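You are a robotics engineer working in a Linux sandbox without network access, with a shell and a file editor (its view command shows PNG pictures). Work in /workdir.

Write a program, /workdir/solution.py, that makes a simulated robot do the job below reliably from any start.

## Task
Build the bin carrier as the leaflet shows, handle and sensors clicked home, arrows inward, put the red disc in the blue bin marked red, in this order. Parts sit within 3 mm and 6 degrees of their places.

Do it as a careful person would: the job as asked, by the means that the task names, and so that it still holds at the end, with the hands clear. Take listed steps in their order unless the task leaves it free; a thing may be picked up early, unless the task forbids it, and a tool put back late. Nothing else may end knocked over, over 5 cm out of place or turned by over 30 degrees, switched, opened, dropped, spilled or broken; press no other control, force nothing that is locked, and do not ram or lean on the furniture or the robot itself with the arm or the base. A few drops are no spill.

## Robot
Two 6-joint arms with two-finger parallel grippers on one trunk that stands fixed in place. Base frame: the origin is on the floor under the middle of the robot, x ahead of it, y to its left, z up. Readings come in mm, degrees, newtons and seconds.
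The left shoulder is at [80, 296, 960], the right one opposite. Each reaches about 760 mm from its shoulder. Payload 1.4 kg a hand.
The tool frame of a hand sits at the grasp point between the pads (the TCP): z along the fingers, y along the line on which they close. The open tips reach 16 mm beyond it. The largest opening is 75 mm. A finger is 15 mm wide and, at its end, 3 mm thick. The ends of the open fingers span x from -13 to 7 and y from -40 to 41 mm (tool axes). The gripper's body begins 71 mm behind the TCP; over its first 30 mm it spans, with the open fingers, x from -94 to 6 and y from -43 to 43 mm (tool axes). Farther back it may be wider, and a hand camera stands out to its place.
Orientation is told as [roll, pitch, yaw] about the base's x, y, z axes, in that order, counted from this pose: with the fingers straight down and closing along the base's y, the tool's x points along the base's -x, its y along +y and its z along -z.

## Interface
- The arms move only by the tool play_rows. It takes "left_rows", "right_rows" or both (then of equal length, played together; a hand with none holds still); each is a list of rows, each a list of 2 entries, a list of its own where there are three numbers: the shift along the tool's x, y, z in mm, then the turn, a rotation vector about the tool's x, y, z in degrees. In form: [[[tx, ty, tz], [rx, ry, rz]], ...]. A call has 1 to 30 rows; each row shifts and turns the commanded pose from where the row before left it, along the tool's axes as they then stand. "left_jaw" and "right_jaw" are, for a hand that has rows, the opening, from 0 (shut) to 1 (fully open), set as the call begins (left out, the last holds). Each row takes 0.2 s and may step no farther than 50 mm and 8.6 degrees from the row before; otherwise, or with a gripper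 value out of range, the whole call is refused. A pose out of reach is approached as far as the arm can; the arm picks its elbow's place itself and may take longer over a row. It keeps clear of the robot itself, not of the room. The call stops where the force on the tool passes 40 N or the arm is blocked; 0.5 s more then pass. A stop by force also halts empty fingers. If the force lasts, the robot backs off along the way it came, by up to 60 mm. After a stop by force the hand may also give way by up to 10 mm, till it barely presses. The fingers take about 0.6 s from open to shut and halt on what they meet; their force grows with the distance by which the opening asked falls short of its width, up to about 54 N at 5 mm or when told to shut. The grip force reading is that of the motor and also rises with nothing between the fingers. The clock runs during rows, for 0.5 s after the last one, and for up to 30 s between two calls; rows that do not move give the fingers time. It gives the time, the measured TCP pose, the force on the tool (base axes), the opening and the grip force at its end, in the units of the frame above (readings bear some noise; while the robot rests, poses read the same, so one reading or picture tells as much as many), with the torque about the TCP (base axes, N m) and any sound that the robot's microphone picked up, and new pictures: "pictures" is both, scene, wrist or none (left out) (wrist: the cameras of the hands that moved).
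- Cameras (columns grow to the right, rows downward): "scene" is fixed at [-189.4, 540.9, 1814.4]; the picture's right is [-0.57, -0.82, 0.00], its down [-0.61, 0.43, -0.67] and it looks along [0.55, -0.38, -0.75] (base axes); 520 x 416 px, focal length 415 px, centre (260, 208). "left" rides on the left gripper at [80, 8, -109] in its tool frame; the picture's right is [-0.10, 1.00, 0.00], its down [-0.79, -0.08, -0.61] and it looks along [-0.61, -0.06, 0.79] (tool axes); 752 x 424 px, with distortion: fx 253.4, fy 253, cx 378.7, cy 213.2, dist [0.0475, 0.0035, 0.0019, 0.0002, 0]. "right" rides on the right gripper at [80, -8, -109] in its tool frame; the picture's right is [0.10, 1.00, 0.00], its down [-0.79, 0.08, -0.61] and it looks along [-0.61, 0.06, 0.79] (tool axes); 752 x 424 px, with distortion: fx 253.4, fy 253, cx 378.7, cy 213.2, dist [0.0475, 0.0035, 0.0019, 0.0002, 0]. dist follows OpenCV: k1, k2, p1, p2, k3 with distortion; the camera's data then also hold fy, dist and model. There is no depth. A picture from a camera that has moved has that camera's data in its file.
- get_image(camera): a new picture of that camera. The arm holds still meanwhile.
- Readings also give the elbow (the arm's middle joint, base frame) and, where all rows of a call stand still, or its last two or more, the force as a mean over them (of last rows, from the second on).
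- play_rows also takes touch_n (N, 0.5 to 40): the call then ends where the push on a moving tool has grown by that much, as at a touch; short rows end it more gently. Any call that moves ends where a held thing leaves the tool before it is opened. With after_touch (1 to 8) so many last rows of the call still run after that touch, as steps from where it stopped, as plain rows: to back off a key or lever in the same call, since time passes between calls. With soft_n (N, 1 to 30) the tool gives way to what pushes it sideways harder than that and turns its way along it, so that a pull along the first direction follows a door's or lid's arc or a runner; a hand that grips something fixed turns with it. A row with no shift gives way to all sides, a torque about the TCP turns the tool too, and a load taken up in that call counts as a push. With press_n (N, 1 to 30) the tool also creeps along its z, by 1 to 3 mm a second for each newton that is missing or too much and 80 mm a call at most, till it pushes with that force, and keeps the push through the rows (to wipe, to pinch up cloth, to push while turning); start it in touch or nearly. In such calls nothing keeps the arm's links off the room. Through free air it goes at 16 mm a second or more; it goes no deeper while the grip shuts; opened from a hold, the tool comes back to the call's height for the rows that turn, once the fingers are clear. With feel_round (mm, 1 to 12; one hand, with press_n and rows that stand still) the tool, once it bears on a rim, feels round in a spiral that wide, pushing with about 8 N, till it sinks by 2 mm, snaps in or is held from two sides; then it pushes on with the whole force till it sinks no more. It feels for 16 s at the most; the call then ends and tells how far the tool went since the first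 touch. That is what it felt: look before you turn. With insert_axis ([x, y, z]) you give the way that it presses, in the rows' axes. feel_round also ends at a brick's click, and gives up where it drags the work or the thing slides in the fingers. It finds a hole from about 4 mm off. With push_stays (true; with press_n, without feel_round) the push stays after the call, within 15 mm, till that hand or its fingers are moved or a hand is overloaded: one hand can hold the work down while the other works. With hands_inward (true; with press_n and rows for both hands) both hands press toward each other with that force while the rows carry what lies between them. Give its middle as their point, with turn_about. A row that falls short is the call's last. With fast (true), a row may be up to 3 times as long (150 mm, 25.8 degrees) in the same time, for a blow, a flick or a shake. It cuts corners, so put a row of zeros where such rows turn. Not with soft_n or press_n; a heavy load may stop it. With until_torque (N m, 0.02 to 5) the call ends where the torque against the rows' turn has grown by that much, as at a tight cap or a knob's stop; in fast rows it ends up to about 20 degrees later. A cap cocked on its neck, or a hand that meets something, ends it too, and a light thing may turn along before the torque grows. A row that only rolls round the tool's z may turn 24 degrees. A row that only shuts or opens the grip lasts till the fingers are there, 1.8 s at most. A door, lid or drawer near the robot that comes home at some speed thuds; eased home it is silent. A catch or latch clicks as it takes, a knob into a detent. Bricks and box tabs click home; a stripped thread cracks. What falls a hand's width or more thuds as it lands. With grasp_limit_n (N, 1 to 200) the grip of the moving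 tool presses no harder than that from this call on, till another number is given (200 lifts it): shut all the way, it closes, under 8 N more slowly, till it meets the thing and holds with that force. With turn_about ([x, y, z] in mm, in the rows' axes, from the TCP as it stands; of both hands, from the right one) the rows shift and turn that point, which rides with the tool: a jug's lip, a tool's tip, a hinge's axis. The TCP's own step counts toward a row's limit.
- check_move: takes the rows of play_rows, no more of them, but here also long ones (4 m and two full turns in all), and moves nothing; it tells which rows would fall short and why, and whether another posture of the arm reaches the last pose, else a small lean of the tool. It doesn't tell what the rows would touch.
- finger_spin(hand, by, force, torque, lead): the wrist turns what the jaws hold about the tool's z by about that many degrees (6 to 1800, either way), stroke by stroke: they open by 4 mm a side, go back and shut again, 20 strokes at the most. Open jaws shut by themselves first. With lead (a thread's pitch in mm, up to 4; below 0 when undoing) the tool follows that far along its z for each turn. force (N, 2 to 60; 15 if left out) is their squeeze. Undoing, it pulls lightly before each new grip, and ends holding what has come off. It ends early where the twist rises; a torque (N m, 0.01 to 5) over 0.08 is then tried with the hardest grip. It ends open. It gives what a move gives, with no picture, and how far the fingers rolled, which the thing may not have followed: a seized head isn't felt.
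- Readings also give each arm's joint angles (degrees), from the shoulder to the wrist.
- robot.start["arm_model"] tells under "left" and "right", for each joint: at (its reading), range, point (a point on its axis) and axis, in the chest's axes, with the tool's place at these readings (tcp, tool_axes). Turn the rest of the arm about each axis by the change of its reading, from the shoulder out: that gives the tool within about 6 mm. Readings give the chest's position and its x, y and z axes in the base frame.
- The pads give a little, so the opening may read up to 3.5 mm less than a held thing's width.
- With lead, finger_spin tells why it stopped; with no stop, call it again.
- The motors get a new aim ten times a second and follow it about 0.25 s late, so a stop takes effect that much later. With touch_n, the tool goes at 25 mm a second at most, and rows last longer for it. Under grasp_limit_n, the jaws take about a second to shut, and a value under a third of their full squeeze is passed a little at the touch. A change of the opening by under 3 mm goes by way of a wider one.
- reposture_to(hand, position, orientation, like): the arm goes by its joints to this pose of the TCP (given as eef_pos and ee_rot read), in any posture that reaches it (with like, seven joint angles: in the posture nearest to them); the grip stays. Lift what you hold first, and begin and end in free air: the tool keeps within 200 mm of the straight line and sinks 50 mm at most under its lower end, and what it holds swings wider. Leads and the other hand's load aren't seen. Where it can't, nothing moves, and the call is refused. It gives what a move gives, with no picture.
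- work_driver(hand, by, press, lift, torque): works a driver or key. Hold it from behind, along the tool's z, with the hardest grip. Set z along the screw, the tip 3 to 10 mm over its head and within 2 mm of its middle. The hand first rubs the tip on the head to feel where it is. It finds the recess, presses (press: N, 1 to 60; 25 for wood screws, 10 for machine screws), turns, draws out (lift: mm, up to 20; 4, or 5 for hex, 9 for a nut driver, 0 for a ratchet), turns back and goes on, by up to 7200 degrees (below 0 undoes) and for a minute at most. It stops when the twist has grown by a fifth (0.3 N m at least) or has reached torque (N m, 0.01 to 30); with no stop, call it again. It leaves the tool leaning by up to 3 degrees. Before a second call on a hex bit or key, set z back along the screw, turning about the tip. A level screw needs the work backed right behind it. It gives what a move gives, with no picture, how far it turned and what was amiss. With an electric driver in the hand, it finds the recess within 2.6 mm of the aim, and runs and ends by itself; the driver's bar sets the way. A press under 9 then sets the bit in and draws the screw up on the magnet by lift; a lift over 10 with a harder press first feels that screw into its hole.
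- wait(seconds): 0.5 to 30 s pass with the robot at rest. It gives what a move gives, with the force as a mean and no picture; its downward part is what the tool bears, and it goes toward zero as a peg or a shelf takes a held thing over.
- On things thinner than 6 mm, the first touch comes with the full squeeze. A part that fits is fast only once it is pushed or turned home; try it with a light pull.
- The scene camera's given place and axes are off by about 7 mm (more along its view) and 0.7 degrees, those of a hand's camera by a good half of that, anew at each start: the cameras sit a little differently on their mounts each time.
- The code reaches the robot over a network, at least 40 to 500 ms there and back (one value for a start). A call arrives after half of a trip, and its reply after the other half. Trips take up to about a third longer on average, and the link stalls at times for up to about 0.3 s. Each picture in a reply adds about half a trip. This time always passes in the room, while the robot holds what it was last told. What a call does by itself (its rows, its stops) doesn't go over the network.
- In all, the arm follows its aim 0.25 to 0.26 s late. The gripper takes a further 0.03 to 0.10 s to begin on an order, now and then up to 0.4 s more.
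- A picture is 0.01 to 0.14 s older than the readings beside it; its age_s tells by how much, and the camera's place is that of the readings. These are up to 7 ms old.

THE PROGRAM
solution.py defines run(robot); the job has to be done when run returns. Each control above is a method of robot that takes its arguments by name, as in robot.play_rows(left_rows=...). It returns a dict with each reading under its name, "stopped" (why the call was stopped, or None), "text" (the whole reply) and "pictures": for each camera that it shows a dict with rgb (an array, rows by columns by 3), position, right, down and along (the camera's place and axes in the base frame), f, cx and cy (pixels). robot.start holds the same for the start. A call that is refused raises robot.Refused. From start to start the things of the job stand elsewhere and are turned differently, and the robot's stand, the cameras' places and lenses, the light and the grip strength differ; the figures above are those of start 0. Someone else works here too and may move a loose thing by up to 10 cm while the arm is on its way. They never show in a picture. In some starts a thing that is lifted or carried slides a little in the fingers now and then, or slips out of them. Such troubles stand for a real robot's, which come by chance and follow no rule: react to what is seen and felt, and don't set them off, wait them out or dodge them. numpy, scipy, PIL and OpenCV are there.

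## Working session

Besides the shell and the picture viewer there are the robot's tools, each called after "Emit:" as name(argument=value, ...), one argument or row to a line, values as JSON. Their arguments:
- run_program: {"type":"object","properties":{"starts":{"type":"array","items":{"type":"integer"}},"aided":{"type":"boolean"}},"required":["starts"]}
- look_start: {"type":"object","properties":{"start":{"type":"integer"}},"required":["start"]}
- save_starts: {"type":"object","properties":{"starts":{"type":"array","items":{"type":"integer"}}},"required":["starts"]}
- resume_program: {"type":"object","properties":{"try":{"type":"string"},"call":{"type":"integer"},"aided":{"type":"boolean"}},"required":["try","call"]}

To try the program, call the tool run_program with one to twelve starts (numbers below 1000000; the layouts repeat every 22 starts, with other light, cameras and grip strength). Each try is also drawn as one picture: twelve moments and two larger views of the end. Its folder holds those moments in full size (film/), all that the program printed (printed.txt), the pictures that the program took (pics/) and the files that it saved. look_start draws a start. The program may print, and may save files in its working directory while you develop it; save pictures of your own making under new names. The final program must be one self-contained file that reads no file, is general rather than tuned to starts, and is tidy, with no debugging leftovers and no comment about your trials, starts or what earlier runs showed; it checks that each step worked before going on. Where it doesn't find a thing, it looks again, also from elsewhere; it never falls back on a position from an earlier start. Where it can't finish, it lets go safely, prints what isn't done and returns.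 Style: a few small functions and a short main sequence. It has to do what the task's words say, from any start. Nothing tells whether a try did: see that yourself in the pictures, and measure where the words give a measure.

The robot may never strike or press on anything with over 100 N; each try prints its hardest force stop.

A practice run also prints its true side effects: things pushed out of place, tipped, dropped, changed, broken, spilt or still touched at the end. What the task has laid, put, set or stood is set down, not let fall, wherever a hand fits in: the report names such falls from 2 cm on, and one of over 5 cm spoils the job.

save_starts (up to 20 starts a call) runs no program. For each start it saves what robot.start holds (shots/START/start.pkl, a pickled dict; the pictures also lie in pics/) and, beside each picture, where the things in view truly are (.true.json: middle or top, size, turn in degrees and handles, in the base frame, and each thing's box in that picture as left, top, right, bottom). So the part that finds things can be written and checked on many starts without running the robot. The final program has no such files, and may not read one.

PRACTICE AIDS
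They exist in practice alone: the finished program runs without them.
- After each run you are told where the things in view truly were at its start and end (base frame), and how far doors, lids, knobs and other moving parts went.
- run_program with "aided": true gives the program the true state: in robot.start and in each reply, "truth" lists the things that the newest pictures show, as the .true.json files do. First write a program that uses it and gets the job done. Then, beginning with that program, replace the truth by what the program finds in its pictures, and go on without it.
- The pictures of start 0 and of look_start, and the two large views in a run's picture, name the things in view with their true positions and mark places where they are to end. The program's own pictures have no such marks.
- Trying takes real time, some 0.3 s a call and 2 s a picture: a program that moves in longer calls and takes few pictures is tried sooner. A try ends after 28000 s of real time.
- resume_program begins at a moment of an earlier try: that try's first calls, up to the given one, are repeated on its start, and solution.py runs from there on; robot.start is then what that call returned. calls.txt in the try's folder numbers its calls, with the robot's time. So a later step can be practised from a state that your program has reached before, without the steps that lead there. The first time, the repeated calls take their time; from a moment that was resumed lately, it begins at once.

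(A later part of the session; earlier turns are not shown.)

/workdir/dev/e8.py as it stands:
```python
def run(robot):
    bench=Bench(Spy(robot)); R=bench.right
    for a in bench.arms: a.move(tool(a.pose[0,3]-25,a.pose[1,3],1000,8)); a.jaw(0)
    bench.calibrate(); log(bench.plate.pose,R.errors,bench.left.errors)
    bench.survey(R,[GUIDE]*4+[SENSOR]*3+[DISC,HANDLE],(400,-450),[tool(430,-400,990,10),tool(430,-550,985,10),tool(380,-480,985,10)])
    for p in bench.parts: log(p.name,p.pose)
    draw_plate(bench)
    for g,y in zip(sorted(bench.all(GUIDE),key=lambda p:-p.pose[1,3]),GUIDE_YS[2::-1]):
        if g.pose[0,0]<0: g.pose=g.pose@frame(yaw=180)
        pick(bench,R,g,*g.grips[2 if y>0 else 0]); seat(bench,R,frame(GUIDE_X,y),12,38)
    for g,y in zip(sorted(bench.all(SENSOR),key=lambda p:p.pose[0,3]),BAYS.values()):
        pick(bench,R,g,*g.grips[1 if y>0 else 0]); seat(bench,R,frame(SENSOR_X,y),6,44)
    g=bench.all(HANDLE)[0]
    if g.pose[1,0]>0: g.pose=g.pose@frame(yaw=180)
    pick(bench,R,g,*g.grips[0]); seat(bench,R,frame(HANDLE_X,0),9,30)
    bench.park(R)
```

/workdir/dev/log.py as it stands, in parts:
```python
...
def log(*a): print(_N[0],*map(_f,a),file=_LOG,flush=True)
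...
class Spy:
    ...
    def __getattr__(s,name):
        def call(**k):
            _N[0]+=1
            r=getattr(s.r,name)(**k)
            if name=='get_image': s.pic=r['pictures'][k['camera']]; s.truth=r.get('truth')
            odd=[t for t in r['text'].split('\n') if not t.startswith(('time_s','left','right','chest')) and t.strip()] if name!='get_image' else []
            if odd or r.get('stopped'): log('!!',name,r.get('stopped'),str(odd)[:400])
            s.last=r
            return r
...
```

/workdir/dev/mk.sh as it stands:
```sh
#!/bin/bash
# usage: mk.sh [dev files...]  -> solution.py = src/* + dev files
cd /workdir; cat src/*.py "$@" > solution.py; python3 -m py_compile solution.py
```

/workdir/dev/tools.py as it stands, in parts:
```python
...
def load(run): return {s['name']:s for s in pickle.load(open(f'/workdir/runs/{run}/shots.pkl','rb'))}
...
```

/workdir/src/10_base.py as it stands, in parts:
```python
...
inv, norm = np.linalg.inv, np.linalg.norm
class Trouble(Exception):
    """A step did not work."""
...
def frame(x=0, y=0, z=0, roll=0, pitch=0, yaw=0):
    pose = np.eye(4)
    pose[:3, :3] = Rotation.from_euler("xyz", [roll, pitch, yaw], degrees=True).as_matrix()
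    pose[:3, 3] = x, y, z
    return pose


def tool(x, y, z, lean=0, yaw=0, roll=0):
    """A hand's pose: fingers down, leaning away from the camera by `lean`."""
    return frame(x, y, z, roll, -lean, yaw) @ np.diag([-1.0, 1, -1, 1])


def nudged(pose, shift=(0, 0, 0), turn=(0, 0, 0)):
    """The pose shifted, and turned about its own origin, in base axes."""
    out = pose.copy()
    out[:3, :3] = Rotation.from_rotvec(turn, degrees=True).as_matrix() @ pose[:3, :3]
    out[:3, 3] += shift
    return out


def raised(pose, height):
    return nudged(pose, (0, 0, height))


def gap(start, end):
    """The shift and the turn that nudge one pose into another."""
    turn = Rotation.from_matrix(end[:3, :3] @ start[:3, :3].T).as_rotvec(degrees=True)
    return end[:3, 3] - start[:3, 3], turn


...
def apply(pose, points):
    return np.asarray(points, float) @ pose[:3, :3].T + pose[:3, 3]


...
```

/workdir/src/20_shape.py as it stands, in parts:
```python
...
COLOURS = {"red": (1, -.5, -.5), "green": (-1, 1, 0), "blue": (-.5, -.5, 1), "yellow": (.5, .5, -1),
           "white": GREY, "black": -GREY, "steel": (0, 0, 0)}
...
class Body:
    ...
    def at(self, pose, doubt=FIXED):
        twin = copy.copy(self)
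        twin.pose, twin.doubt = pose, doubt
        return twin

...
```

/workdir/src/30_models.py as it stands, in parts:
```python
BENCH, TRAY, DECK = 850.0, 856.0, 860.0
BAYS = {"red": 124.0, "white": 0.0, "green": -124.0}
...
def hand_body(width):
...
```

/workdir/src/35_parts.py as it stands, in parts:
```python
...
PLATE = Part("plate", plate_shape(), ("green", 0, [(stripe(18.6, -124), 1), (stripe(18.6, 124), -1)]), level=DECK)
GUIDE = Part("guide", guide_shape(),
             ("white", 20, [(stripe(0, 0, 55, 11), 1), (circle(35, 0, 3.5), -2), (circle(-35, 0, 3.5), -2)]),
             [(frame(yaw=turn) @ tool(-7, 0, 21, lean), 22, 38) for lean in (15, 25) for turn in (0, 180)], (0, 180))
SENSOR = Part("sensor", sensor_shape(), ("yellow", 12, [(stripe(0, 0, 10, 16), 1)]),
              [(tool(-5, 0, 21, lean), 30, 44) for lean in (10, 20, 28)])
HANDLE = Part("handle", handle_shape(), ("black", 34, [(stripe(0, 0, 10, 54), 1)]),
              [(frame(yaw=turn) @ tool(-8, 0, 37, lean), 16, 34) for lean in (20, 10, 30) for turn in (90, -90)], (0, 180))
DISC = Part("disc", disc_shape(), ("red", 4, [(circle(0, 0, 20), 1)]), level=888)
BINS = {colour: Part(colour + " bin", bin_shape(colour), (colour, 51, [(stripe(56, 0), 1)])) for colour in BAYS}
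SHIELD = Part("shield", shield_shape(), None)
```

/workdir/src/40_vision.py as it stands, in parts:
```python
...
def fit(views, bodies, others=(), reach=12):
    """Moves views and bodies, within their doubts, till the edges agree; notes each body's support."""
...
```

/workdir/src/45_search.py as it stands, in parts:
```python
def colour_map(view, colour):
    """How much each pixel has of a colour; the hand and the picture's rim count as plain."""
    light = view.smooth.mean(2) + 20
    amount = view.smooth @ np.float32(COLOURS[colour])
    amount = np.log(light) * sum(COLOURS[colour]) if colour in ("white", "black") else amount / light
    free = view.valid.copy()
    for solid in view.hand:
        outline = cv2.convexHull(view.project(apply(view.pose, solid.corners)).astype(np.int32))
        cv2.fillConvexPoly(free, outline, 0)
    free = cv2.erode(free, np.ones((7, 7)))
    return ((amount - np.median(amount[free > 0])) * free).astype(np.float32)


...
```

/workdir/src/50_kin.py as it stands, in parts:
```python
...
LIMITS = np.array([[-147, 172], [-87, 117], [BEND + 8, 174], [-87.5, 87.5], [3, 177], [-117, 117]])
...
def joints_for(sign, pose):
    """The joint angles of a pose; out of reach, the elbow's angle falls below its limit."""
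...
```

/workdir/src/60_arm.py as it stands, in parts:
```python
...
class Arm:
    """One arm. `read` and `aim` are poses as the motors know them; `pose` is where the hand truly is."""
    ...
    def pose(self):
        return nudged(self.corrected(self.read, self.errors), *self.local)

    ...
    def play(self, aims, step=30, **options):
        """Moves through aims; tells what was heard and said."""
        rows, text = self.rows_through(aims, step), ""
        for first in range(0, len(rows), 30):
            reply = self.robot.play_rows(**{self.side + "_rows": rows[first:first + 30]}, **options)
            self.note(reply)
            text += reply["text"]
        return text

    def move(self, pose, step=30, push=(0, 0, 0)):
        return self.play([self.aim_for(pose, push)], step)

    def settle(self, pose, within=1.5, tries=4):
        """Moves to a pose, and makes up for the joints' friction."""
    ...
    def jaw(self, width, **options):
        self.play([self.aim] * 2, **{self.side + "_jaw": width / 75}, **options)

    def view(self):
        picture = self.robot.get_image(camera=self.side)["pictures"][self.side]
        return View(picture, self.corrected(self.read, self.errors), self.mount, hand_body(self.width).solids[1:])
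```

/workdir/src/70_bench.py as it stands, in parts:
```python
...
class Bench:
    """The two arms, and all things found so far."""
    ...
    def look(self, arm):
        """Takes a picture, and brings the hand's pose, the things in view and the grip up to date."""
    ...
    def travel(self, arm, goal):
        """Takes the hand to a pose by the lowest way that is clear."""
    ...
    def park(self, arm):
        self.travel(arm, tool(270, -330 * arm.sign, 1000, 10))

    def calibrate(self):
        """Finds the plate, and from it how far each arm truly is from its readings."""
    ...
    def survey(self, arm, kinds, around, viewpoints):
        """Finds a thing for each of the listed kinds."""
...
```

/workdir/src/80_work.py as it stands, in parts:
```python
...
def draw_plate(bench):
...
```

```bash
cd /workdir; head -50 runs/009_start1/log.txt | cut -c1-220
```

```text
20 <522.5 -18.3 860.0 0.0 0.0 2.9> [0.1 0.2 0.1 2.2 1.1 0.1 0.4 0.1 -1.7] [0.1 0.2 0.0 1.3 -0.3 0.3 -0.4 -0.1 -2.0]
22   look right <429.0 -398.7 991.0 0.3 -10.6 0.2> local [-0.2 2.3 -0.3 0.4 -0.5 0.3] pl:0.82/429
24   look right <443.6 -558.2 985.6 -1.8 -12.5 0.4> local [1.1 1.4 0.8 0.4 -0.5 0.3] pl:0.54/129 gu:0.89/83 gu:0.86/42 gu:0.87/99 gu:0.90/95 se:0.99/104 se:0.91/73 di:0.97/32
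26   look right <379.9 -480.6 985.4 0.2 -9.6 -0.1> local [0.0 1.6 2.6 0.4 -0.2 0.1] pl:0.84/404 gu:0.86/154 gu:0.87/156 gu:0.90/160 gu:0.94/170 se:0.99/99 se:0.99/99 di:0.98/68
26 plate <522.9 -17.5 860.2 -0.0 0.0 3.4>
26 guide <398.7 -339.9 855.9 -0.0 0.0 -5.2>
26 guide <403.0 -288.4 855.8 -0.0 0.0 -5.4>
26 guide <394.3 -391.9 856.0 0.0 0.0 -5.1>
26 guide <390.0 -443.8 856.0 0.0 -0.0 -5.0>
26 sensor <431.6 -504.9 855.9 -0.0 -0.0 -4.8>
26 sensor <385.5 -500.9 856.0 -0.0 -0.0 -5.0>
26 disc <380.2 -565.5 888.1 0.0 0.0 0.6>
26 sensor <339.2 -497.0 856.0 0.0 0.0 -4.8>
26 handle <374.5 -620.8 856.0 0.0 0.0 85.1>
29   look right <502.5 -206.5 905.8 -0.2 -18.0 3.4> local [-1.4 -0.2 0.0 0.1 -0.2 0.1] pl:0.86/437 gu:0.41/19
35   look left <485.5 176.6 919.7 1.7 -19.0 2.5> local [2.7 -6.4 -0.7 -2.5 -0.6 0.7] pl:0.68/387
40 slide 5.0 <528.3 -16.6 860.0 0.0 0.0 1.4> [[[0.0 -1.9 0.5] [0.2 -0.1 1.5]] [[-0.0 1.9 18.6] [1.0 -3.4 1.7]]] [5.5 25.6]
41 slide 5.5 <520.1 -11.4 860.0 0.0 0.0 2.3> [[[0.2 -4.6 0.4] [0.6 -2.4 -1.0]] [[-0.2 4.6 36.0] [3.2 -4.4 -1.2]]] [5.7 16.6]
42 slide 5.5 <517.3 -10.1 860.0 0.0 0.0 2.6> [[[0.2 -5.0 0.2] [0.4 -3.0 -1.2]] [[-0.2 5.0 36.6] [2.8 -5.6 -1.3]]] [5.7 16.4]
43 slide 6.4 <513.0 -10.1 860.0 0.0 0.0 2.3> [[[0.2 -5.0 -0.3] [-0.1 -2.6 -0.8]] [[-0.2 5.0 36.7] [2.7 -5.7 -1.1]]] [5.7 16.2]
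44 slide 7.0 <506.7 -9.2 860.0 0.0 0.0 2.1> [[[0.2 -4.5 0.2] [-0.2 -2.5 -0.9]] [[-0.2 4.5 36.5] [2.6 -5.6 -1.0]]] [5.7 16.2]
45 slide 7.5 <500.7 -9.2 860.0 0.0 0.0 1.8> [[[0.1 -4.1 0.3] [-0.1 -2.3 -0.8]] [[-0.1 4.1 36.7] [2.6 -5.7 -1.1]]] [5.7 16.2]
46 slide 8.0 <495.1 -9.1 860.0 0.0 0.0 1.6> [[[0.1 -4.1 -0.1] [0.1 -2.1 -0.7]] [[-0.1 4.1 36.5] [2.5 -5.4 -1.3]]] [5.7 16.2]
47 slide 8.5 <488.3 -9.2 860.0 0.0 0.0 1.0> [[[0.1 -3.5 -0.5] [0.1 -1.4 -0.0]] [[-0.1 3.5 36.6] [2.6 -5.1 -1.0]]] [5.7 16.2]
48 slide 8.9 <477.6 -8.6 860.0 0.0 0.0 1.1> [[[0.1 -3.0 0.2] [0.3 -1.4 -0.2]] [[-0.1 3.0 36.1] [2.7 -4.7 -1.8]]] [5.7 16.2]
49 slide 8.8 <470.7 -8.8 860.0 0.0 0.0 0.9> [[[0.0 -3.1 -0.4] [0.3 -1.5 0.2]] [[-0.0 3.1 36.1] [2.7 -4.6 -1.8]]] [5.5 16.2]
50 slide 9.2 <460.9 -8.8 860.0 0.0 0.0 0.3> [[[0.0 -2.5 0.1] [0.3 -1.5 0.3]] [[-0.0 2.5 36.2] [2.5 -4.9 -1.7]]] [5.7 16.2]
51 slide 9.2 <454.6 -9.1 860.0 0.0 0.0 -0.9> [[[-0.0 -1.6 -0.5] [0.2 -1.2 1.2]] [[0.0 1.6 35.4] [2.4 -5.6 -0.7]]] [5.7 16.2]
52 slide 9.6 <451.2 -9.8 860.0 0.0 0.0 -1.6> [[[-0.0 -0.8 -0.3] [0.4 -1.3 1.1]] [[0.0 0.8 36.3] [2.2 -5.7 -1.2]]] [5.7 16.2]
53 slide 10.4 <445.1 -9.9 860.0 0.0 0.0 -1.4> [[[-0.0 -0.3 0.0] [0.4 -1.9 0.8]] [[0.0 0.3 35.3] [2.3 -5.5 -2.1]]] [5.7 16.0]
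54 slide 10.9 <440.3 -10.4 860.0 0.0 0.0 -1.8> [[[0.0 0.0 -0.2] [0.6 -1.7 1.0]] [[-0.0 -0.0 35.4] [2.2 -5.6 -2.0]]] [5.7 16.0]
55 slide 11.5 <436.9 -10.6 860.0 0.0 0.0 -1.7> [[[0.0 0.3 -0.1] [0.5 -1.6 0.8]] [[-0.0 -0.3 35.5] [2.1 -5.7 -2.5]]] [5.7 15.8]
56 slide 12.3 <432.4 -10.9 860.0 0.0 0.0 -1.4> [[[0.0 1.1 -0.2] [0.7 -1.5 0.5]] [[-0.0 -1.1 34.7] [2.3 -4.8 -3.4]]] [5.7 16.0]
57 slide 12.9 <420.7 -12.0 860.0 0.0 0.0 -0.5> [[[0.0 2.2 -0.3] [1.0 -1.5 0.0]] [[-0.0 -2.2 33.5] [2.4 -4.2 -5.4]]] [5.7 16.0]
58 slide 12.7 <413.9 -13.3 860.0 0.0 0.0 -0.5> [[[0.0 2.1 -0.2] [1.1 -1.0 0.3]] [[-0.0 -2.1 32.8] [2.2 -4.4 -5.8]]] [5.7 16.2]
59 !! play_rows stopped in row 2 (left hand): the force on the tool passed its limit at 40 N (the readings are from after the stop); the commanded pose is now the measured one ['stops so far: 1, the hardest at 40 N', 'st
59 slide 13.1 <380.0 -7.2 860.0 0.0 0.0 7.8> [[[0.0 -0.2 0.6] [1.8 -2.0 -7.6]] [[-0.0 0.2 5.8] [1.6 7.2 -12.1]]] [5.7 0.0]
60 !! play_rows None ['stops so far: 1, the hardest at 40 N']
60 slide 10.2 <438.8 -30.8 860.0 0.0 0.0 -10.3> [[[2.2 12.1 1.5] [0.6 -2.6 13.4]] [[-2.2 -12.1 66.4] [-8.2 -25.4 14.4]]] [5.5 0.0]
61 !! play_rows None ['stops so far: 1, the hardest at 40 N']
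61 slide 3.8 <432.4 -21.9 860.0 0.0 0.0 -7.4> [[[0.8 6.5 1.5] [2.0 -2.6 2.7]] [[-0.8 -6.5 28.2] [1.6 -5.0 -1.7]]] [5.7 0.0]
62 !! play_rows None ['stops so far: 1, the hardest at 40 N']
62 slide 3.7 <422.2 -17.3 860.0 0.0 0.0 -4.1> [[[0.4 5.2 1.7] [1.7 -2.5 0.7]] [[-0.4 -5.2 21.8] [1.1 -4.2 -2.6]]] [5.7 0.0]
63 !! play_rows None ['stops so far: 1, the hardest at 40 N']
63 slide 3.5 <417.9 -15.5 860.0 0.0 0.0 -2.7> [[[0.2 4.2 1.7] [1.6 -2.5 0.4]] [[-0.2 -4.2 20.0] [0.9 -4.6 -1.9]]] [5.7 0.0]
64 !! play_rows None ['stops so far: 1, the hardest at 40 N']
64 slide 4.2 <413.6 -14.6 860.0 0.0 0.0 -1.5> [[[0.1 3.9 1.8] [1.4 -2.5 -0.3]] [[-0.1 -3.9 18.3] [0.8 -4.1 -2.8]]] [5.7 0.0]
65 !! play_rows None ['stops so far: 1, the hardest at 40 N']
65 slide 4.8 <404.0 -13.3 860.0 0.0 0.0 1.3> [[[-0.1 4.2 1.4] [1.5 -3.1 -1.8]] [[0.1 -4.2 14.8] [0.8 -3.2 -4.5]]] [5.7 0.0]
66 !! play_rows None ['stops so far: 1, the hardest at 40 N']
```

View /workdir/runs/009_start1/film.png

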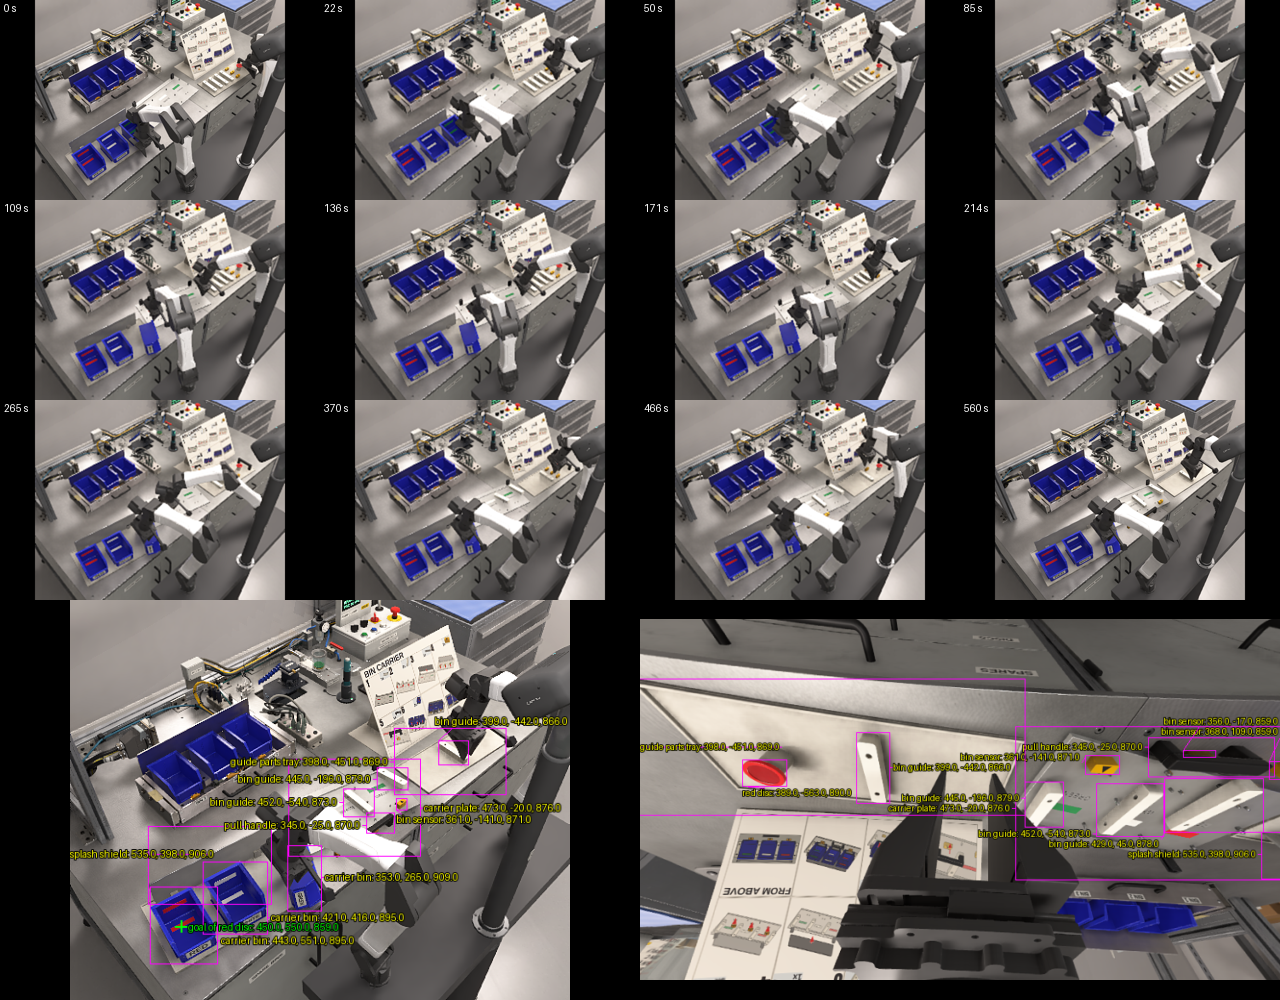

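```bash
cd /workdir && python3 - <<'EOF'
s=open('src/45_search.py').read()
s=s.replace('''    amount = view.smooth @ np.float32(COLOURS[colour])
    amount = np.log(light) * sum(COLOURS[colour]) if colour in ("white", "black") else amount / light
''','''    amount = np.maximum(view.smooth @ np.float32(COLOURS[colour]) / light - 0.25, 0)
    if colour in ("white", "black"):
        amount = np.log(light) * sum(COLOURS[colour])
''')
open('src/45_search.py','w').write(s)
s=open('src/60_arm.py').read()
s=s.replace('''            text += reply["text"]
''','''            text += reply["text"]
            if reply["stopped"]:
                self.aim = self.read
                raise Trouble(reply["stopped"])
''')
open('src/60_arm.py','w').write(s)
s=open('dev/e8.py').read()
s=s.replace("    for p in bench.parts: log","    bench.survey(bench.left,[BINS[c] for c in ('red','green','white')],(440,430),[tool(400,430,1030,15),tool(440,340,1020,18),tool(440,520,1020,18)])\n    for p in bench.parts: log")
open('dev/e8.py','w').write(s)
s=open('dev/log.py').read()
s=s.replace("('time_s','left','right','chest')","('time_s','left','right','chest','stops so')")
open('dev/log.py','w').write(s)
EOF
dev/mk.sh dev/log.py dev/e8.py
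```

```text
(no output)
```

Emit:
run_program(
  starts=[1],
  aided=true,
)

```text
start 1: the program ran to its end; ended at 514 s after 311 calls; force stops 0; side effects: none; picture: runs/010_start1/film.png
truly, at the start (base frame, mm): carrier plate middle [531.0, -15.0, 876.0], turned -86.0 degrees; bin guide middle [411.0, -286.0, 866.0], turned -95.0 degrees; bin guide middle [407.0, -338.0, 866.0], turned -95.0 degrees; bin guide middle [403.0, -390.0, 866.0], turned -95.0 degrees; bin guide middle [399.0, -442.0, 866.0], turned -95.0 degrees; splash shield middle [569.0, 417.0, 906.0], turned -92.0 degrees; carrier bin middle [456.0, 558.0, 895.0], turned -92.0 degrees; carrier bin middle [451.0, 421.0, 895.0], turned -92.0 degrees; carrier bin middle [447.0, 284.0, 895.0], turned -92.0 degrees; bin sensor middle [348.0, -495.0, 865.0], turned -95.0 degrees; bin sensor middle [394.0, -499.0, 865.0], turned -95.0 degrees; bin sensor middle [440.0, -502.0, 865.0], turned -95.0 degrees; pull handle middle [385.0, -618.0, 876.0], turned -5.0 degrees; red disc middle [389.0, -563.0, 890.0], turned 85.0 degrees; blue bin marked red top [464.0, 558.0, 859.0], turned -92.0 degrees; guide parts tray middle [398.0, -451.0, 869.0], turned -95.0 degrees
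truly, at the end (base frame, mm): carrier plate middle [413.0, -16.0, 876.0], turned -89.0 degrees; bin guide middle [422.0, 46.0, 872.0], turned -89.0 degrees; bin guide middle [423.0, -78.0, 872.0], turned -89.0 degrees; bin guide middle [425.0, -202.0, 872.0], turned -89.0 degrees; bin guide middle [399.0, -442.0, 866.0], turned -95.0 degrees; splash shield middle [569.0, 417.0, 906.0], turned -92.0 degrees; carrier bin middle [456.0, 558.0, 895.0], turned -92.0 degrees; carrier bin middle [451.0, 421.0, 895.0], turned -92.0 degrees; carrier bin middle [447.0, 284.0, 895.0], turned -92.0 degrees; bin sensor middle [344.0, 107.0, 871.0], turned -89.0 degrees; bin sensor middle [345.0, -17.0, 871.0], turned -89.0 degrees; bin sensor middle [347.0, -141.0, 871.0], turned -89.0 degrees; pull handle middle [322.0, -17.0, 882.0], turned 91.0 degrees; red disc middle [389.0, -563.0, 890.0], turned 85.0 degrees; blue bin marked red top [464.0, 558.0, 859.0], turned -92.0 degrees; guide parts tray middle [398.0, -451.0, 869.0], turned -95.0 degrees
```

```bash
cd /workdir; tail -n +18 runs/010_start1/log.txt | grep -v ' look ' | cut -c1-150 | awk '/slide/{n++; if(n%3!=1) next} {print}' | head -120
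```

```text
28 white bin <445.9 419.3 856.0 0.0 0.0 -2.3>
40 slide 5.0 <522.8 -17.5 860.0 0.0 0.0 3.1> [[[-0.0 0.4 1.3] [0.1 -0.3 -0.3]] [[0.0 -0.4 -0.1] [0.1 -0.0 -0.1]]] [5.5 5.5]
43 slide 6.5 <499.6 -17.7 860.0 0.0 0.0 2.7> [[[-0.1 2.1 1.1] [0.6 -2.8 -0.1]] [[0.1 -2.1 -0.1] [-0.5 -2.1 -0.2]]] [5.7 5.7]
46 slide 7.3 <474.7 -17.9 860.0 0.0 0.0 2.0> [[[-0.1 2.1 0.9] [0.8 -2.0 0.1]] [[0.1 -2.1 -0.1] [-0.5 -1.3 -0.3]]] [5.7 5.7]
49 slide 7.6 <448.0 -18.3 860.0 0.0 0.0 1.3> [[[-0.0 2.1 0.8] [0.8 -1.4 0.2]] [[0.0 -2.1 -0.3] [-0.4 -1.1 -0.1]]] [5.7 5.7]
52 slide 8.0 <416.3 -18.2 860.0 0.0 0.0 0.5> [[[-0.0 1.7 0.5] [0.5 -1.1 0.2]] [[0.0 -1.7 -0.3] [-0.5 -0.5 -0.3]]] [5.7 5.7]
71 grip 21.6 [[0.7 0.3 0.4] [0.2 -0.1 0.1]]
75 over [[-2.8 -4.4 12.8] [-0.3 0.4 0.5]] 0.9 134
77 settled [[-0.6 0.0 13.1] [-0.2 0.2 0.3]]
78 lowered [[1.1 1.1 11.1] [-0.0 -0.0 0.3]]
79 rubbed [[1.7 -2.0 0.9] [-0.7 0.8 -0.1]]
80 press 3 [[0.4 -0.1 -1.3] [0.1 -0.1 0.1]] []
81 press 8 [[-0.2 -0.5 -2.6] [-0.1 0.1 0.0]] []
82 press 15 [[-2.3 -0.9 -4.9] [-0.4 0.7 0.2]] []
83 press 25 [[-4.9 -2.3 -9.2] [-0.6 1.3 0.2]] []
87 done [[-0.4 -0.4 -0.3] [0.0 0.0 -0.1]] 0.9
94 grip 21.6 [[-0.3 0.3 -0.3] [0.2 0.0 -0.1]]
98 over [[-0.4 -4.2 17.2] [-0.3 0.6 0.2]] 0.9 130
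104 settled [[-0.4 0.4 14.1] [0.0 0.1 0.0]]
105 lowered [[0.2 0.4 9.8] [0.1 -0.2 0.0]]
106 rubbed [[0.3 -0.6 8.2] [-0.4 -0.0 0.0]]
107 press 3 [[0.3 -0.8 -0.9] [-0.3 0.2 0.0]] []
108 press 8 [[0.6 -1.6 -1.9] [-0.4 0.2 -0.1]] []
109 press 15 [[-0.3 -0.8 -3.1] [-0.5 0.4 -0.0]] []
110 press 25 [[-2.0 -2.3 -5.3] [-0.9 1.0 -0.0]] []
114 done [[-0.0 -0.0 -0.4] [0.0 0.0 0.1]] 0.9
120 grip 21.6 [[1.3 0.4 1.6] [0.1 -0.0 -0.1]]
124 over [[-2.2 -6.5 18.3] [0.1 0.4 0.3]] 0.9 137
127 settled [[0.3 0.4 14.5] [0.1 -0.0 -0.2]]
128 lowered [[-0.1 1.0 7.6] [0.1 -0.1 -0.2]]
129 press 3 [[-0.4 -0.8 -0.8] [-0.1 0.3 -0.3]] []
130 press 8 [[-0.8 -1.3 -1.7] [-0.2 0.5 -0.1]] []
131 press 15 [[-1.2 -1.8 -3.0] [-0.3 0.8 -0.2]] []
132 press 25 [[-3.5 -1.9 -4.8] [-0.3 1.3 -0.2]] []
136 done [[0.1 -0.1 -0.2] [0.0 0.0 -0.2]] 0.8
143 grip 29.4 [[0.4 0.3 -0.3] [-0.0 -0.2 -1.1]]
148 over [[-2.2 -9.6 6.5] [-2.1 3.8 0.5]] 0.8 79
152 settled [[-0.1 0.5 8.2] [-0.2 -0.2 -0.1]]
153 lowered [[0.2 0.4 5.4] [-0.1 -0.2 -0.2]]
154 rubbed [[1.3 -1.1 4.3] [-0.1 -0.2 -0.2]]
156 over [[-0.0 0.4 10.0] [-0.2 -0.1 -0.2]] 0.8 80
158 settled [[0.1 0.1 7.5] [-0.2 0.1 0.2]]
159 lowered [[0.7 -1.3 4.9] [-0.5 0.0 0.2]]
160 rubbed [[1.0 -1.8 3.6] [-0.1 0.5 0.2]]
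162 over [[0.7 0.6 10.1] [-0.1 0.7 -0.1]] 0.8 81
166 settled [[0.2 0.6 7.4] [0.3 0.0 0.1]]
167 lowered [[0.3 0.9 5.2] [0.3 -0.1 0.1]]
168 rubbed [[1.1 -0.6 4.4] [0.0 -0.2 -0.0]]
170 over [[1.0 0.0 9.7] [-0.1 0.0 0.0]] 0.8 82
178 settled [[0.4 0.8 7.7] [0.2 -0.1 -0.0]]
179 lowered [[-0.2 0.9 5.4] [0.7 -0.5 -0.0]]
180 rubbed [[0.8 0.1 4.7] [0.5 0.2 0.0]]
181 press 3 [[0.4 0.7 4.5] [0.8 0.1 0.1]] []
182 press 8 [[-0.6 0.2 2.3] [0.1 0.5 0.1]] []
183 !! play_rows None ['heard: snap']
183 press 15 [[-1.3 -0.4 -3.5] [-0.5 1.1 0.0]] []
184 press 25 [[-4.1 -2.2 -7.3] [-0.9 1.6 0.1]] []
188 done [[0.4 0.1 -0.2] [-0.0 -0.0 0.5]] 1.0
196 grip 29.4 [[1.5 0.2 0.4] [0.1 -0.1 0.4]]
200 over [[0.0 -7.0 11.7] [-0.2 1.7 0.8]] 0.9 85
202 settled [[-0.2 0.6 7.7] [-0.2 0.0 0.1]]
203 lowered [[1.6 0.1 5.2] [-0.0 -0.3 0.1]]
204 rubbed [[2.4 -0.9 3.8] [-0.5 -0.1 -0.1]]
206 over [[1.3 0.4 4.9] [-0.4 0.0 0.1]] 1.0 90
208 settled [[0.4 -0.2 8.0] [0.0 0.3 0.0]]
209 lowered [[0.6 -1.1 4.5] [0.0 0.2 0.0]]
210 rubbed [[0.7 -1.5 4.1] [-0.1 0.6 0.2]]
212 over [[0.7 -1.8 7.3] [-0.1 0.5 -0.1]] 1.0 88
217 settled [[-0.2 0.6 8.1] [0.0 -0.2 -0.1]]
218 lowered [[0.8 0.9 4.6] [0.2 -0.5 -0.1]]
219 rubbed [[1.5 -0.6 3.4] [-0.3 -0.0 0.1]]
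220 press 3 [[1.5 -0.3 1.6] [-0.2 -0.1 0.1]] []
221 press 8 [[1.4 -0.9 -0.1] [-0.3 -0.0 0.1]] []
222 !! play_rows None ['heard: snap']
222 press 15 [[0.6 -1.1 -4.9] [-0.4 0.3 0.2]] []
223 press 25 [[-0.6 -1.6 -6.7] [-0.7 0.6 0.2]] []
227 done [[0.1 0.2 -0.3] [0.0 -0.0 -0.0]] 1.0
234 grip 29.4 [[0.1 0.3 -1.8] [0.0 0.1 0.1]]
238 over [[0.3 -2.7 14.1] [-0.7 0.5 -0.7]] 1.0 90
240 settled [[0.4 -0.4 7.9] [-0.1 0.1 -0.1]]
241 lowered [[1.1 1.0 5.4] [0.3 -0.2 -0.0]]
242 rubbed [[1.3 0.1 4.1] [0.1 0.5 0.2]]
244 over [[1.3 0.1 6.7] [0.3 0.8 0.1]] 1.0 87
251 settled [[0.4 0.5 7.5] [-0.1 -0.0 0.2]]
252 lowered [[1.4 1.1 5.0] [0.2 -0.4 0.3]]
253 rubbed [[0.9 0.2 4.1] [-0.0 0.4 0.1]]
255 over [[1.7 -0.0 9.4] [-0.0 0.1 -0.1]] 1.0 88
260 settled [[0.3 -0.1 7.7] [0.2 0.0 0.1]]
261 lowered [[0.4 0.0 5.9] [0.2 -0.2 0.1]]
262 rubbed [[1.0 -0.0 4.7] [-0.3 0.4 0.2]]
264 over [[0.5 -0.1 4.4] [-0.4 0.8 0.2]] 1.0 86
269 settled [[0.5 0.0 8.9] [0.1 -0.1 0.1]]
270 lowered [[0.0 -0.4 4.9] [0.2 -0.2 0.0]]
271 rubbed [[0.5 -1.2 4.3] [-0.0 0.4 -0.2]]
272 press 3 [[0.4 -0.7 3.8] [-0.0 0.3 -0.1]] []
273 press 8 [[0.4 -0.5 1.3] [-0.0 0.1 -0.0]] []
274 !! play_rows None ['heard: snap']
274 press 15 [[0.3 -1.4 -3.2] [-0.3 0.5 -0.2]] []
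275 press 25 [[-1.3 -2.5 -5.6] [-0.4 0.9 -0.1]] []
279 done [[0.2 0.0 -0.3] [0.0 -0.0 0.3]] 1.0
287 grip 15.1 [[-0.2 0.0 -0.7] [0.2 0.1 0.1]]
292 over [[0.6 -6.1 13.3] [-0.2 0.3 -0.8]] 0.9 67
300 settled [[0.1 0.6 11.7] [0.1 -0.2 0.1]]
301 lowered [[0.4 1.1 7.8] [0.3 -0.3 0.1]]
302 rubbed [[0.8 -0.1 5.4] [-0.3 0.6 0.1]]
303 press 3 [[1.0 0.2 3.3] [-0.1 0.4 -0.0]] []
304 press 8 [[0.4 -0.3 2.3] [-0.3 0.4 -0.0]] []
305 press 15 [[-1.2 -1.4 -0.9] [-0.3 0.8 -0.1]] []
306 !! play_rows None ['heard: snap']
306 press 25 [[-3.7 -3.8 -7.2] [-1.0 1.6 -0.0]] []
310 done [[-0.3 0.2 -0.1] [0.0 0.0 0.0]] 0.9
```

```bash
cd /workdir && sed -i 's/850.0, 856.0, 860.0/850.0, 856.0, 862.0/' src/30_models.py && cat > dev/t15.py <<'EOF'
exec(open('dev/tools.py').read())
def margin(sign,p): return ((joints_for(sign,p)[:,None]-LIMITS)*(1,-1)).min()
def maxx(y,z,g,sign=-1,tilt=0):
    xs=[x for x in range(300,680,4) if margin(sign,frame(x,y,z)@nudged(g,turn=(0,-tilt,0)))>0]
    return max(xs) if xs else 0
H=hand_body(3)
for yaw in (-90,90):
  for lean in (-35,-25,-15,0,15,25,35):
    T=frame(yaw=yaw)@tool(0,0,0,lean)
    low=min(apply(T,s.corners)[:,2].min() for s in H.solids[:2]); depth=min(low-5,50)
    out=[]
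    for off in (-40,0,40):
        g=frame(0,off,100-depth)@T
        out.append((maxx(425,856,g),maxx(425,886,g),maxx(425,886,g,tilt=5),maxx(-12,908,g)))
    print(yaw,lean,'depth',round(depth),out)
import json
for s in range(20):
    try: T={t['name']:t for c in ('scene','left','right') for t in json.load(open(f'shots/{s}/pics/000_{c}.true.json'))['things']}
    except: continue
    print(s,[(T[n]['centre'][:2],T[n]['yaw']+90) for n in ('carrier plate','splash shield') if n in T],end='; ')
EOF
python3 dev/t15.py
```

```text
-90 -35 depth -7 [(536, 508, 540, 0), (548, 528, 556, 0), (556, 536, 560, 0)]
-90 -25 depth 12 [(544, 520, 552, 0), (552, 532, 560, 0), (556, 536, 560, 0)]
-90 -15 depth 32 [(552, 528, 560, 0), (552, 532, 560, 0), (552, 532, 560, 0)]
-90 0 depth 50 [(548, 528, 560, 0), (544, 524, 556, 336), (536, 516, 548, 380)]
-90 15 depth 50 [(532, 504, 540, 396), (516, 488, 528, 428), (496, 464, 508, 456)]
-90 25 depth 31 [(492, 448, 500, 424), (464, 404, 468, 452), (0, 0, 0, 472)]
-90 35 depth 5 [(0, 0, 0, 444), (0, 0, 0, 468), (0, 0, 0, 484)]
90 -35 depth -7 [(352, 0, 0, 0), (0, 0, 0, 520), (0, 0, 0, 528)]
90 -25 depth 12 [(452, 400, 456, 0), (412, 324, 404, 504), (352, 0, 300, 512)]
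90 -15 depth 32 [(500, 468, 508, 0), (476, 440, 480, 0), (444, 400, 448, 496)]
90 0 depth 50 [(532, 512, 544, 0), (520, 500, 532, 0), (504, 480, 512, 0)]
90 15 depth 50 [(548, 528, 560, 0), (544, 524, 552, 0), (532, 516, 544, 0)]
90 25 depth 31 [(544, 520, 552, 0), (544, 524, 552, 0), (540, 520, 548, 0)]
90 35 depth 5 [(528, 500, 536, 0), (536, 512, 544, 0), (540, 516, 544, 0)]
0 [([512.0, -5.0], 0.0), ([552.0, 432.0], 0.0)]; 1 [([531.0, -15.0], 4.0), ([569.0, 417.0], -2.0)]; 2 [([538.0, -13.0], -4.0), ([557.0, 440.0], 6.0)]; 3 [([483.0, -11.0], -7.0), ([557.0, 435.0], 1.0)]; 4 [([523.0, -13.0], 4.0), ([567.0, 441.0], 5.0)]; 5 [([491.0, -26.0], 0.0), ([547.0, 434.0], -2.0)]; 6 [([457.0, -19.0], 4.0), ([585.0, 416.0], 1.0)]; 7 [([535.0, -16.0], -2.0), ([562.0, 436.0], 0.0)]; 8 [([456.0, 1.0], 1.0), ([553.0, 435.0], 3.0)]; 9 [([524.0, -6.0], -2.0), ([563.0, 417.0], 0.0)]; 10 [([469.0, -3.0], 2.0), ([553.0, 431.0], -1.0)]; 11 [([520.0, -16.0], -6.0), ([555.0, 420.0], -5.0)]; 13 [([451.0, -17.0], 4.0), ([567.0, 441.0], 8.0)]; 14 [([487.0, -13.0], -11.0), ([552.0, 433.0], 3.0)]; 15 [([461.0, -19.0], 4.0), ([549.0, 417.0], 3.0)]; 16 [([471.0, -12.0], -2.0), ([563.0, 433.0], 2.0)]; 17 [([510.0, 1.0], 2.0), ([554.0, 430.0], -1.0)]; 18 [([506.0, -10.0], -8.0), ([567.0, 437.0], 2.0)]; 19 [([460.0, -18.0], 2.0), ([561.0, 411.0], -4.0)]; 
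```

```bash
cd /workdir && cat >> dev/log.py <<'EOF'
def state_of(b): return dict(arms=[{k:getattr(a,k) for k in ('errors','local','grip','aim','mount','read','width')}|dict(held=b.parts.index(a.held) if a.held else None) for a in b.arms],parts=[(p.name,p.pose,p.seat) for p in b.parts],n=_N[0])
_look2=Bench.look
def _savelook(self,arm,*a,**k):
    t=time.process_time(); v=_look2(self,arm,*a,**k); pickle.dump(state_of(self),open('s%03d.pkl'%_N[0],'wb')); return v
Bench.look=_savelook
def resumed(robot):
    import base64
    st=pickle.loads(base64.b64decode(STATE)); b=Bench.__new__(Bench); b.robot=Spy(robot); _N[0]=st['n']
    K={k.name:k for k in [PLATE,GUIDE,SENSOR,HANDLE,DISC,SHIELD,*BINS.values()]}; b.parts=[]
    for n,p,s in st['parts']: b.parts.append(K[n].at(p)); b.parts[-1].seat=s
    b.plate=b.parts[0]; arms=[]
    for side,d in zip(('right','left'),st['arms']):
        a=Arm.__new__(Arm); a.__dict__.update(d); a.robot,a.side,a.sign=b.robot,side,1 if side=='right' else -1
        a.held=None if d['held'] is None else b.parts[d['held']]; arms.append(a)
    b.arms=b.right,b.left=tuple(arms)
    return b
EOF
cat > dev/state.sh <<'EOF'
#!/bin/bash
# state.sh run call -> dev/state.py
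echo "STATE='$(base64 -w0 /workdir/runs/$1/s$(printf %03d $2).pkl)'" > /workdir/dev/state.py
EOF
chmod +x dev/state.sh
cat > dev/e9.py <<'EOF'
def find_shield(bench,view):
    trials=[SHIELD.at(b.pose@frame(117,y),(4,6,.3,.1,.3,1)) for b in bench.parts if 'bin' in b.name for y in (-137,0,137)]
    for t in trials:
        for reach in (8,4): fit([view],[t],bench.parts,reach)
    log('shield',[(t.seen,t.support) for t in trials])
    return max(trials,key=lambda t:t.seen*(t.support+.3))
def within_reach(arm,pose):
    for tilt in range(40):
        p=nudged(pose,turn=(0,-tilt,0))
        if arm.margin(p)>0: log('tilt',tilt); return p
    raise Trouble('reach')
def run(robot):
    t0=time.time()
    bench=Bench(Spy(robot)); R,L=bench.arms
    for a in bench.arms: a.move(tool(a.pose[0,3]-25,a.pose[1,3],1000,8)); a.jaw(0)
    bench.calibrate(); log(bench.plate.pose,R.errors,bench.left.errors)
    bench.survey(L,[BINS[c] for c in ('red','green','white')],(440,430),[tool(440,430,1030,20),tool(440,340,1020,18),tool(440,520,1020,18)])
    sh=find_shield(bench,bench.look(L)); bench.parts.append(sh)
    for p in bench.parts: log(p.name,p.pose)
    draw_plate(bench)
    P=bench.plate
    R.jaw(75); bench.travel(R,P.pose@tool(70,-150,75,-10,-60)); bench.look(R)
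    bench.travel(R,P.pose@tool(100,-160,70,12,0)); bench.look(R)
    bench.park(R)
    g=frame(0,-35,74+14)@frame(yaw=-90)@tool(0,0,0,-18)
    L.jaw(30); bench.travel(L,within_reach(L,raised(sh.pose@g,40))); bench.look(L); log(sh.pose)
    L.settle(within_reach(L,sh.pose@g)); bench.look(L); log(sh.pose); L.jaw(0); bench.look(L); log(sh.pose,L.width)
    L.held,L.grip=sh,inv(sh.pose)@L.pose; base=sh.pose@g
    for h in (10,20,35,60):
        p=within_reach(L,raised(base,h)); L.move(p,10); log(h,gap(p,L.pose),bench.robot.last['left_ft_force']); bench.look(L); log(gap(g,L.grip))
    L.move(within_reach(L,nudged(base,(-25,0,105)))); bench.look(L)
    log(time.time()-t0,time.process_time())
EOF
dev/mk.sh dev/log.py dev/e9.py
```

```text
(no output)
```

Emit:
run_program(
  starts=[6,9],
  aided=true,
)

```text
start 6: the program ran to its end; ended at 127 s after 78 calls; force stops 0; side effects: bc shield is still touched; picture: runs/011_start6/film.png
truly, at the start (base frame, mm): carrier plate middle [457.0, -19.0, 876.0], turned -86.0 degrees; bin guide middle [392.0, -278.0, 866.0], turned -90.0 degrees; bin guide middle [391.0, -330.0, 866.0], turned -90.0 degrees; bin guide middle [391.0, -382.0, 866.0], turned -90.0 degrees; bin guide middle [391.0, -434.0, 866.0], turned -90.0 degrees; splash shield middle [585.0, 416.0, 906.0], turned -89.0 degrees; carrier bin middle [464.0, 550.0, 895.0], turned -89.0 degrees; carrier bin middle [467.0, 413.0, 895.0], turned -89.0 degrees; carrier bin middle [470.0, 276.0, 895.0], turned -89.0 degrees; bin sensor middle [345.0, -491.0, 865.0], turned -90.0 degrees; bin sensor middle [391.0, -491.0, 865.0], turned -90.0 degrees; bin sensor middle [437.0, -491.0, 865.0], turned -90.0 degrees; pull handle middle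 [391.0, -611.0, 876.0], turned 0.0 degrees; red disc middle [391.0, -555.0, 890.0], turned 90.0 degrees; blue bin marked red top [471.0, 550.0, 859.0], turned -89.0 degrees; guide parts tray middle [391.0, -443.0, 869.0], turned -90.0 degrees
truly, at the end (base frame, mm): carrier plate middle [409.0, -20.0, 876.0], turned -89.0 degrees; bin guide middle [392.0, -278.0, 866.0], turned -90.0 degrees; bin guide middle [391.0, -330.0, 866.0], turned -90.0 degrees; bin guide middle [391.0, -382.0, 866.0], turned -90.0 degrees; bin guide middle [391.0, -434.0, 866.0], turned -90.0 degrees; splash shield middle [569.0, 410.0, 999.0], turned -90.0 degrees; carrier bin middle [459.0, 533.0, 895.0], turned -89.0 degrees; carrier bin middle [459.0, 397.0, 895.0], turned -90.0 degrees; carrier bin middle [460.0, 260.0, 895.0], turned -90.0 degrees; bin sensor middle [345.0, -491.0, 865.0], turned -90.0 degrees; bin sensor middle [391.0, -491.0, 865.0], turned -90.0 degrees; bin sensor middle [437.0, -491.0, 865.0], turned -90.0 degrees; pull handle middle [391.0, -611.0, 876.0], turned 0.0 degrees; red disc middle [391.0, -555.0, 890.0], turned 90.0 degrees; bin kit tray middle [496.0, 397.0, 866.0], turned -89.0 degrees; guide parts tray middle [391.0, -443.0, 869.0], turned -90.0 degrees

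start 9: the program ran to its end; ended at 150 s after 82 calls; force stops 0; side effects: bc shield is still touched; picture: runs/011_start9/film.png
truly, at the start (base frame, mm): carrier plate middle [524.0, -6.0, 876.0], turned -92.0 degrees; bin guide middle [416.0, -290.0, 866.0], turned -91.0 degrees; bin guide middle [416.0, -342.0, 866.0], turned -91.0 degrees; bin guide middle [415.0, -394.0, 866.0], turned -91.0 degrees; bin guide middle [414.0, -446.0, 866.0], turned -91.0 degrees; splash shield middle [563.0, 417.0, 906.0], turned -90.0 degrees; carrier bin middle [447.0, 555.0, 895.0], turned -90.0 degrees; carrier bin middle [446.0, 418.0, 895.0], turned -90.0 degrees; carrier bin middle [445.0, 281.0, 895.0], turned -90.0 degrees; bin sensor middle [367.0, -502.0, 865.0], turned -91.0 degrees; bin sensor middle [413.0, -503.0, 865.0], turned -91.0 degrees; bin sensor middle [459.0, -504.0, 865.0], turned -91.0 degrees; pull handle middle [411.0, -623.0, 876.0], turned -1.0 degrees; red disc middle [412.0, -567.0, 890.0], turned 89.0 degrees; blue bin marked red top [454.0, 555.0, 859.0], turned -90.0 degrees; guide parts tray middle [414.0, -455.0, 869.0], turned -91.0 degrees
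truly, at the end (base frame, mm): carrier plate middle [410.0, -6.0, 876.0], turned -90.0 degrees; bin guide middle [416.0, -290.0, 866.0], turned -91.0 degrees; bin guide middle [416.0, -342.0, 866.0], turned -91.0 degrees; bin guide middle [415.0, -394.0, 866.0], turned -91.0 degrees; bin guide middle [414.0, -446.0, 866.0], turned -91.0 degrees; splash shield middle [557.0, 404.0, 993.0], turned -90.0 degrees; carrier bin middle [452.0, 541.0, 895.0], turned -90.0 degrees; carrier bin middle [453.0, 404.0, 895.0], turned -90.0 degrees; carrier bin middle [453.0, 267.0, 895.0], turned -90.0 degrees; bin sensor middle [367.0, -502.0, 865.0], turned -91.0 degrees; bin sensor middle [413.0, -503.0, 865.0], turned -91.0 degrees; bin sensor middle [459.0, -504.0, 865.0], turned -91.0 degrees; pull handle middle [411.0, -623.0, 876.0], turned -1.0 degrees; red disc middle [412.0, -567.0, 890.0], turned 89.0 degrees; blue bin marked red top [460.0, 541.0, 859.0], turned -90.0 degrees; bin kit tray middle [484.0, 404.0, 866.0], turned -90.0 degrees
```

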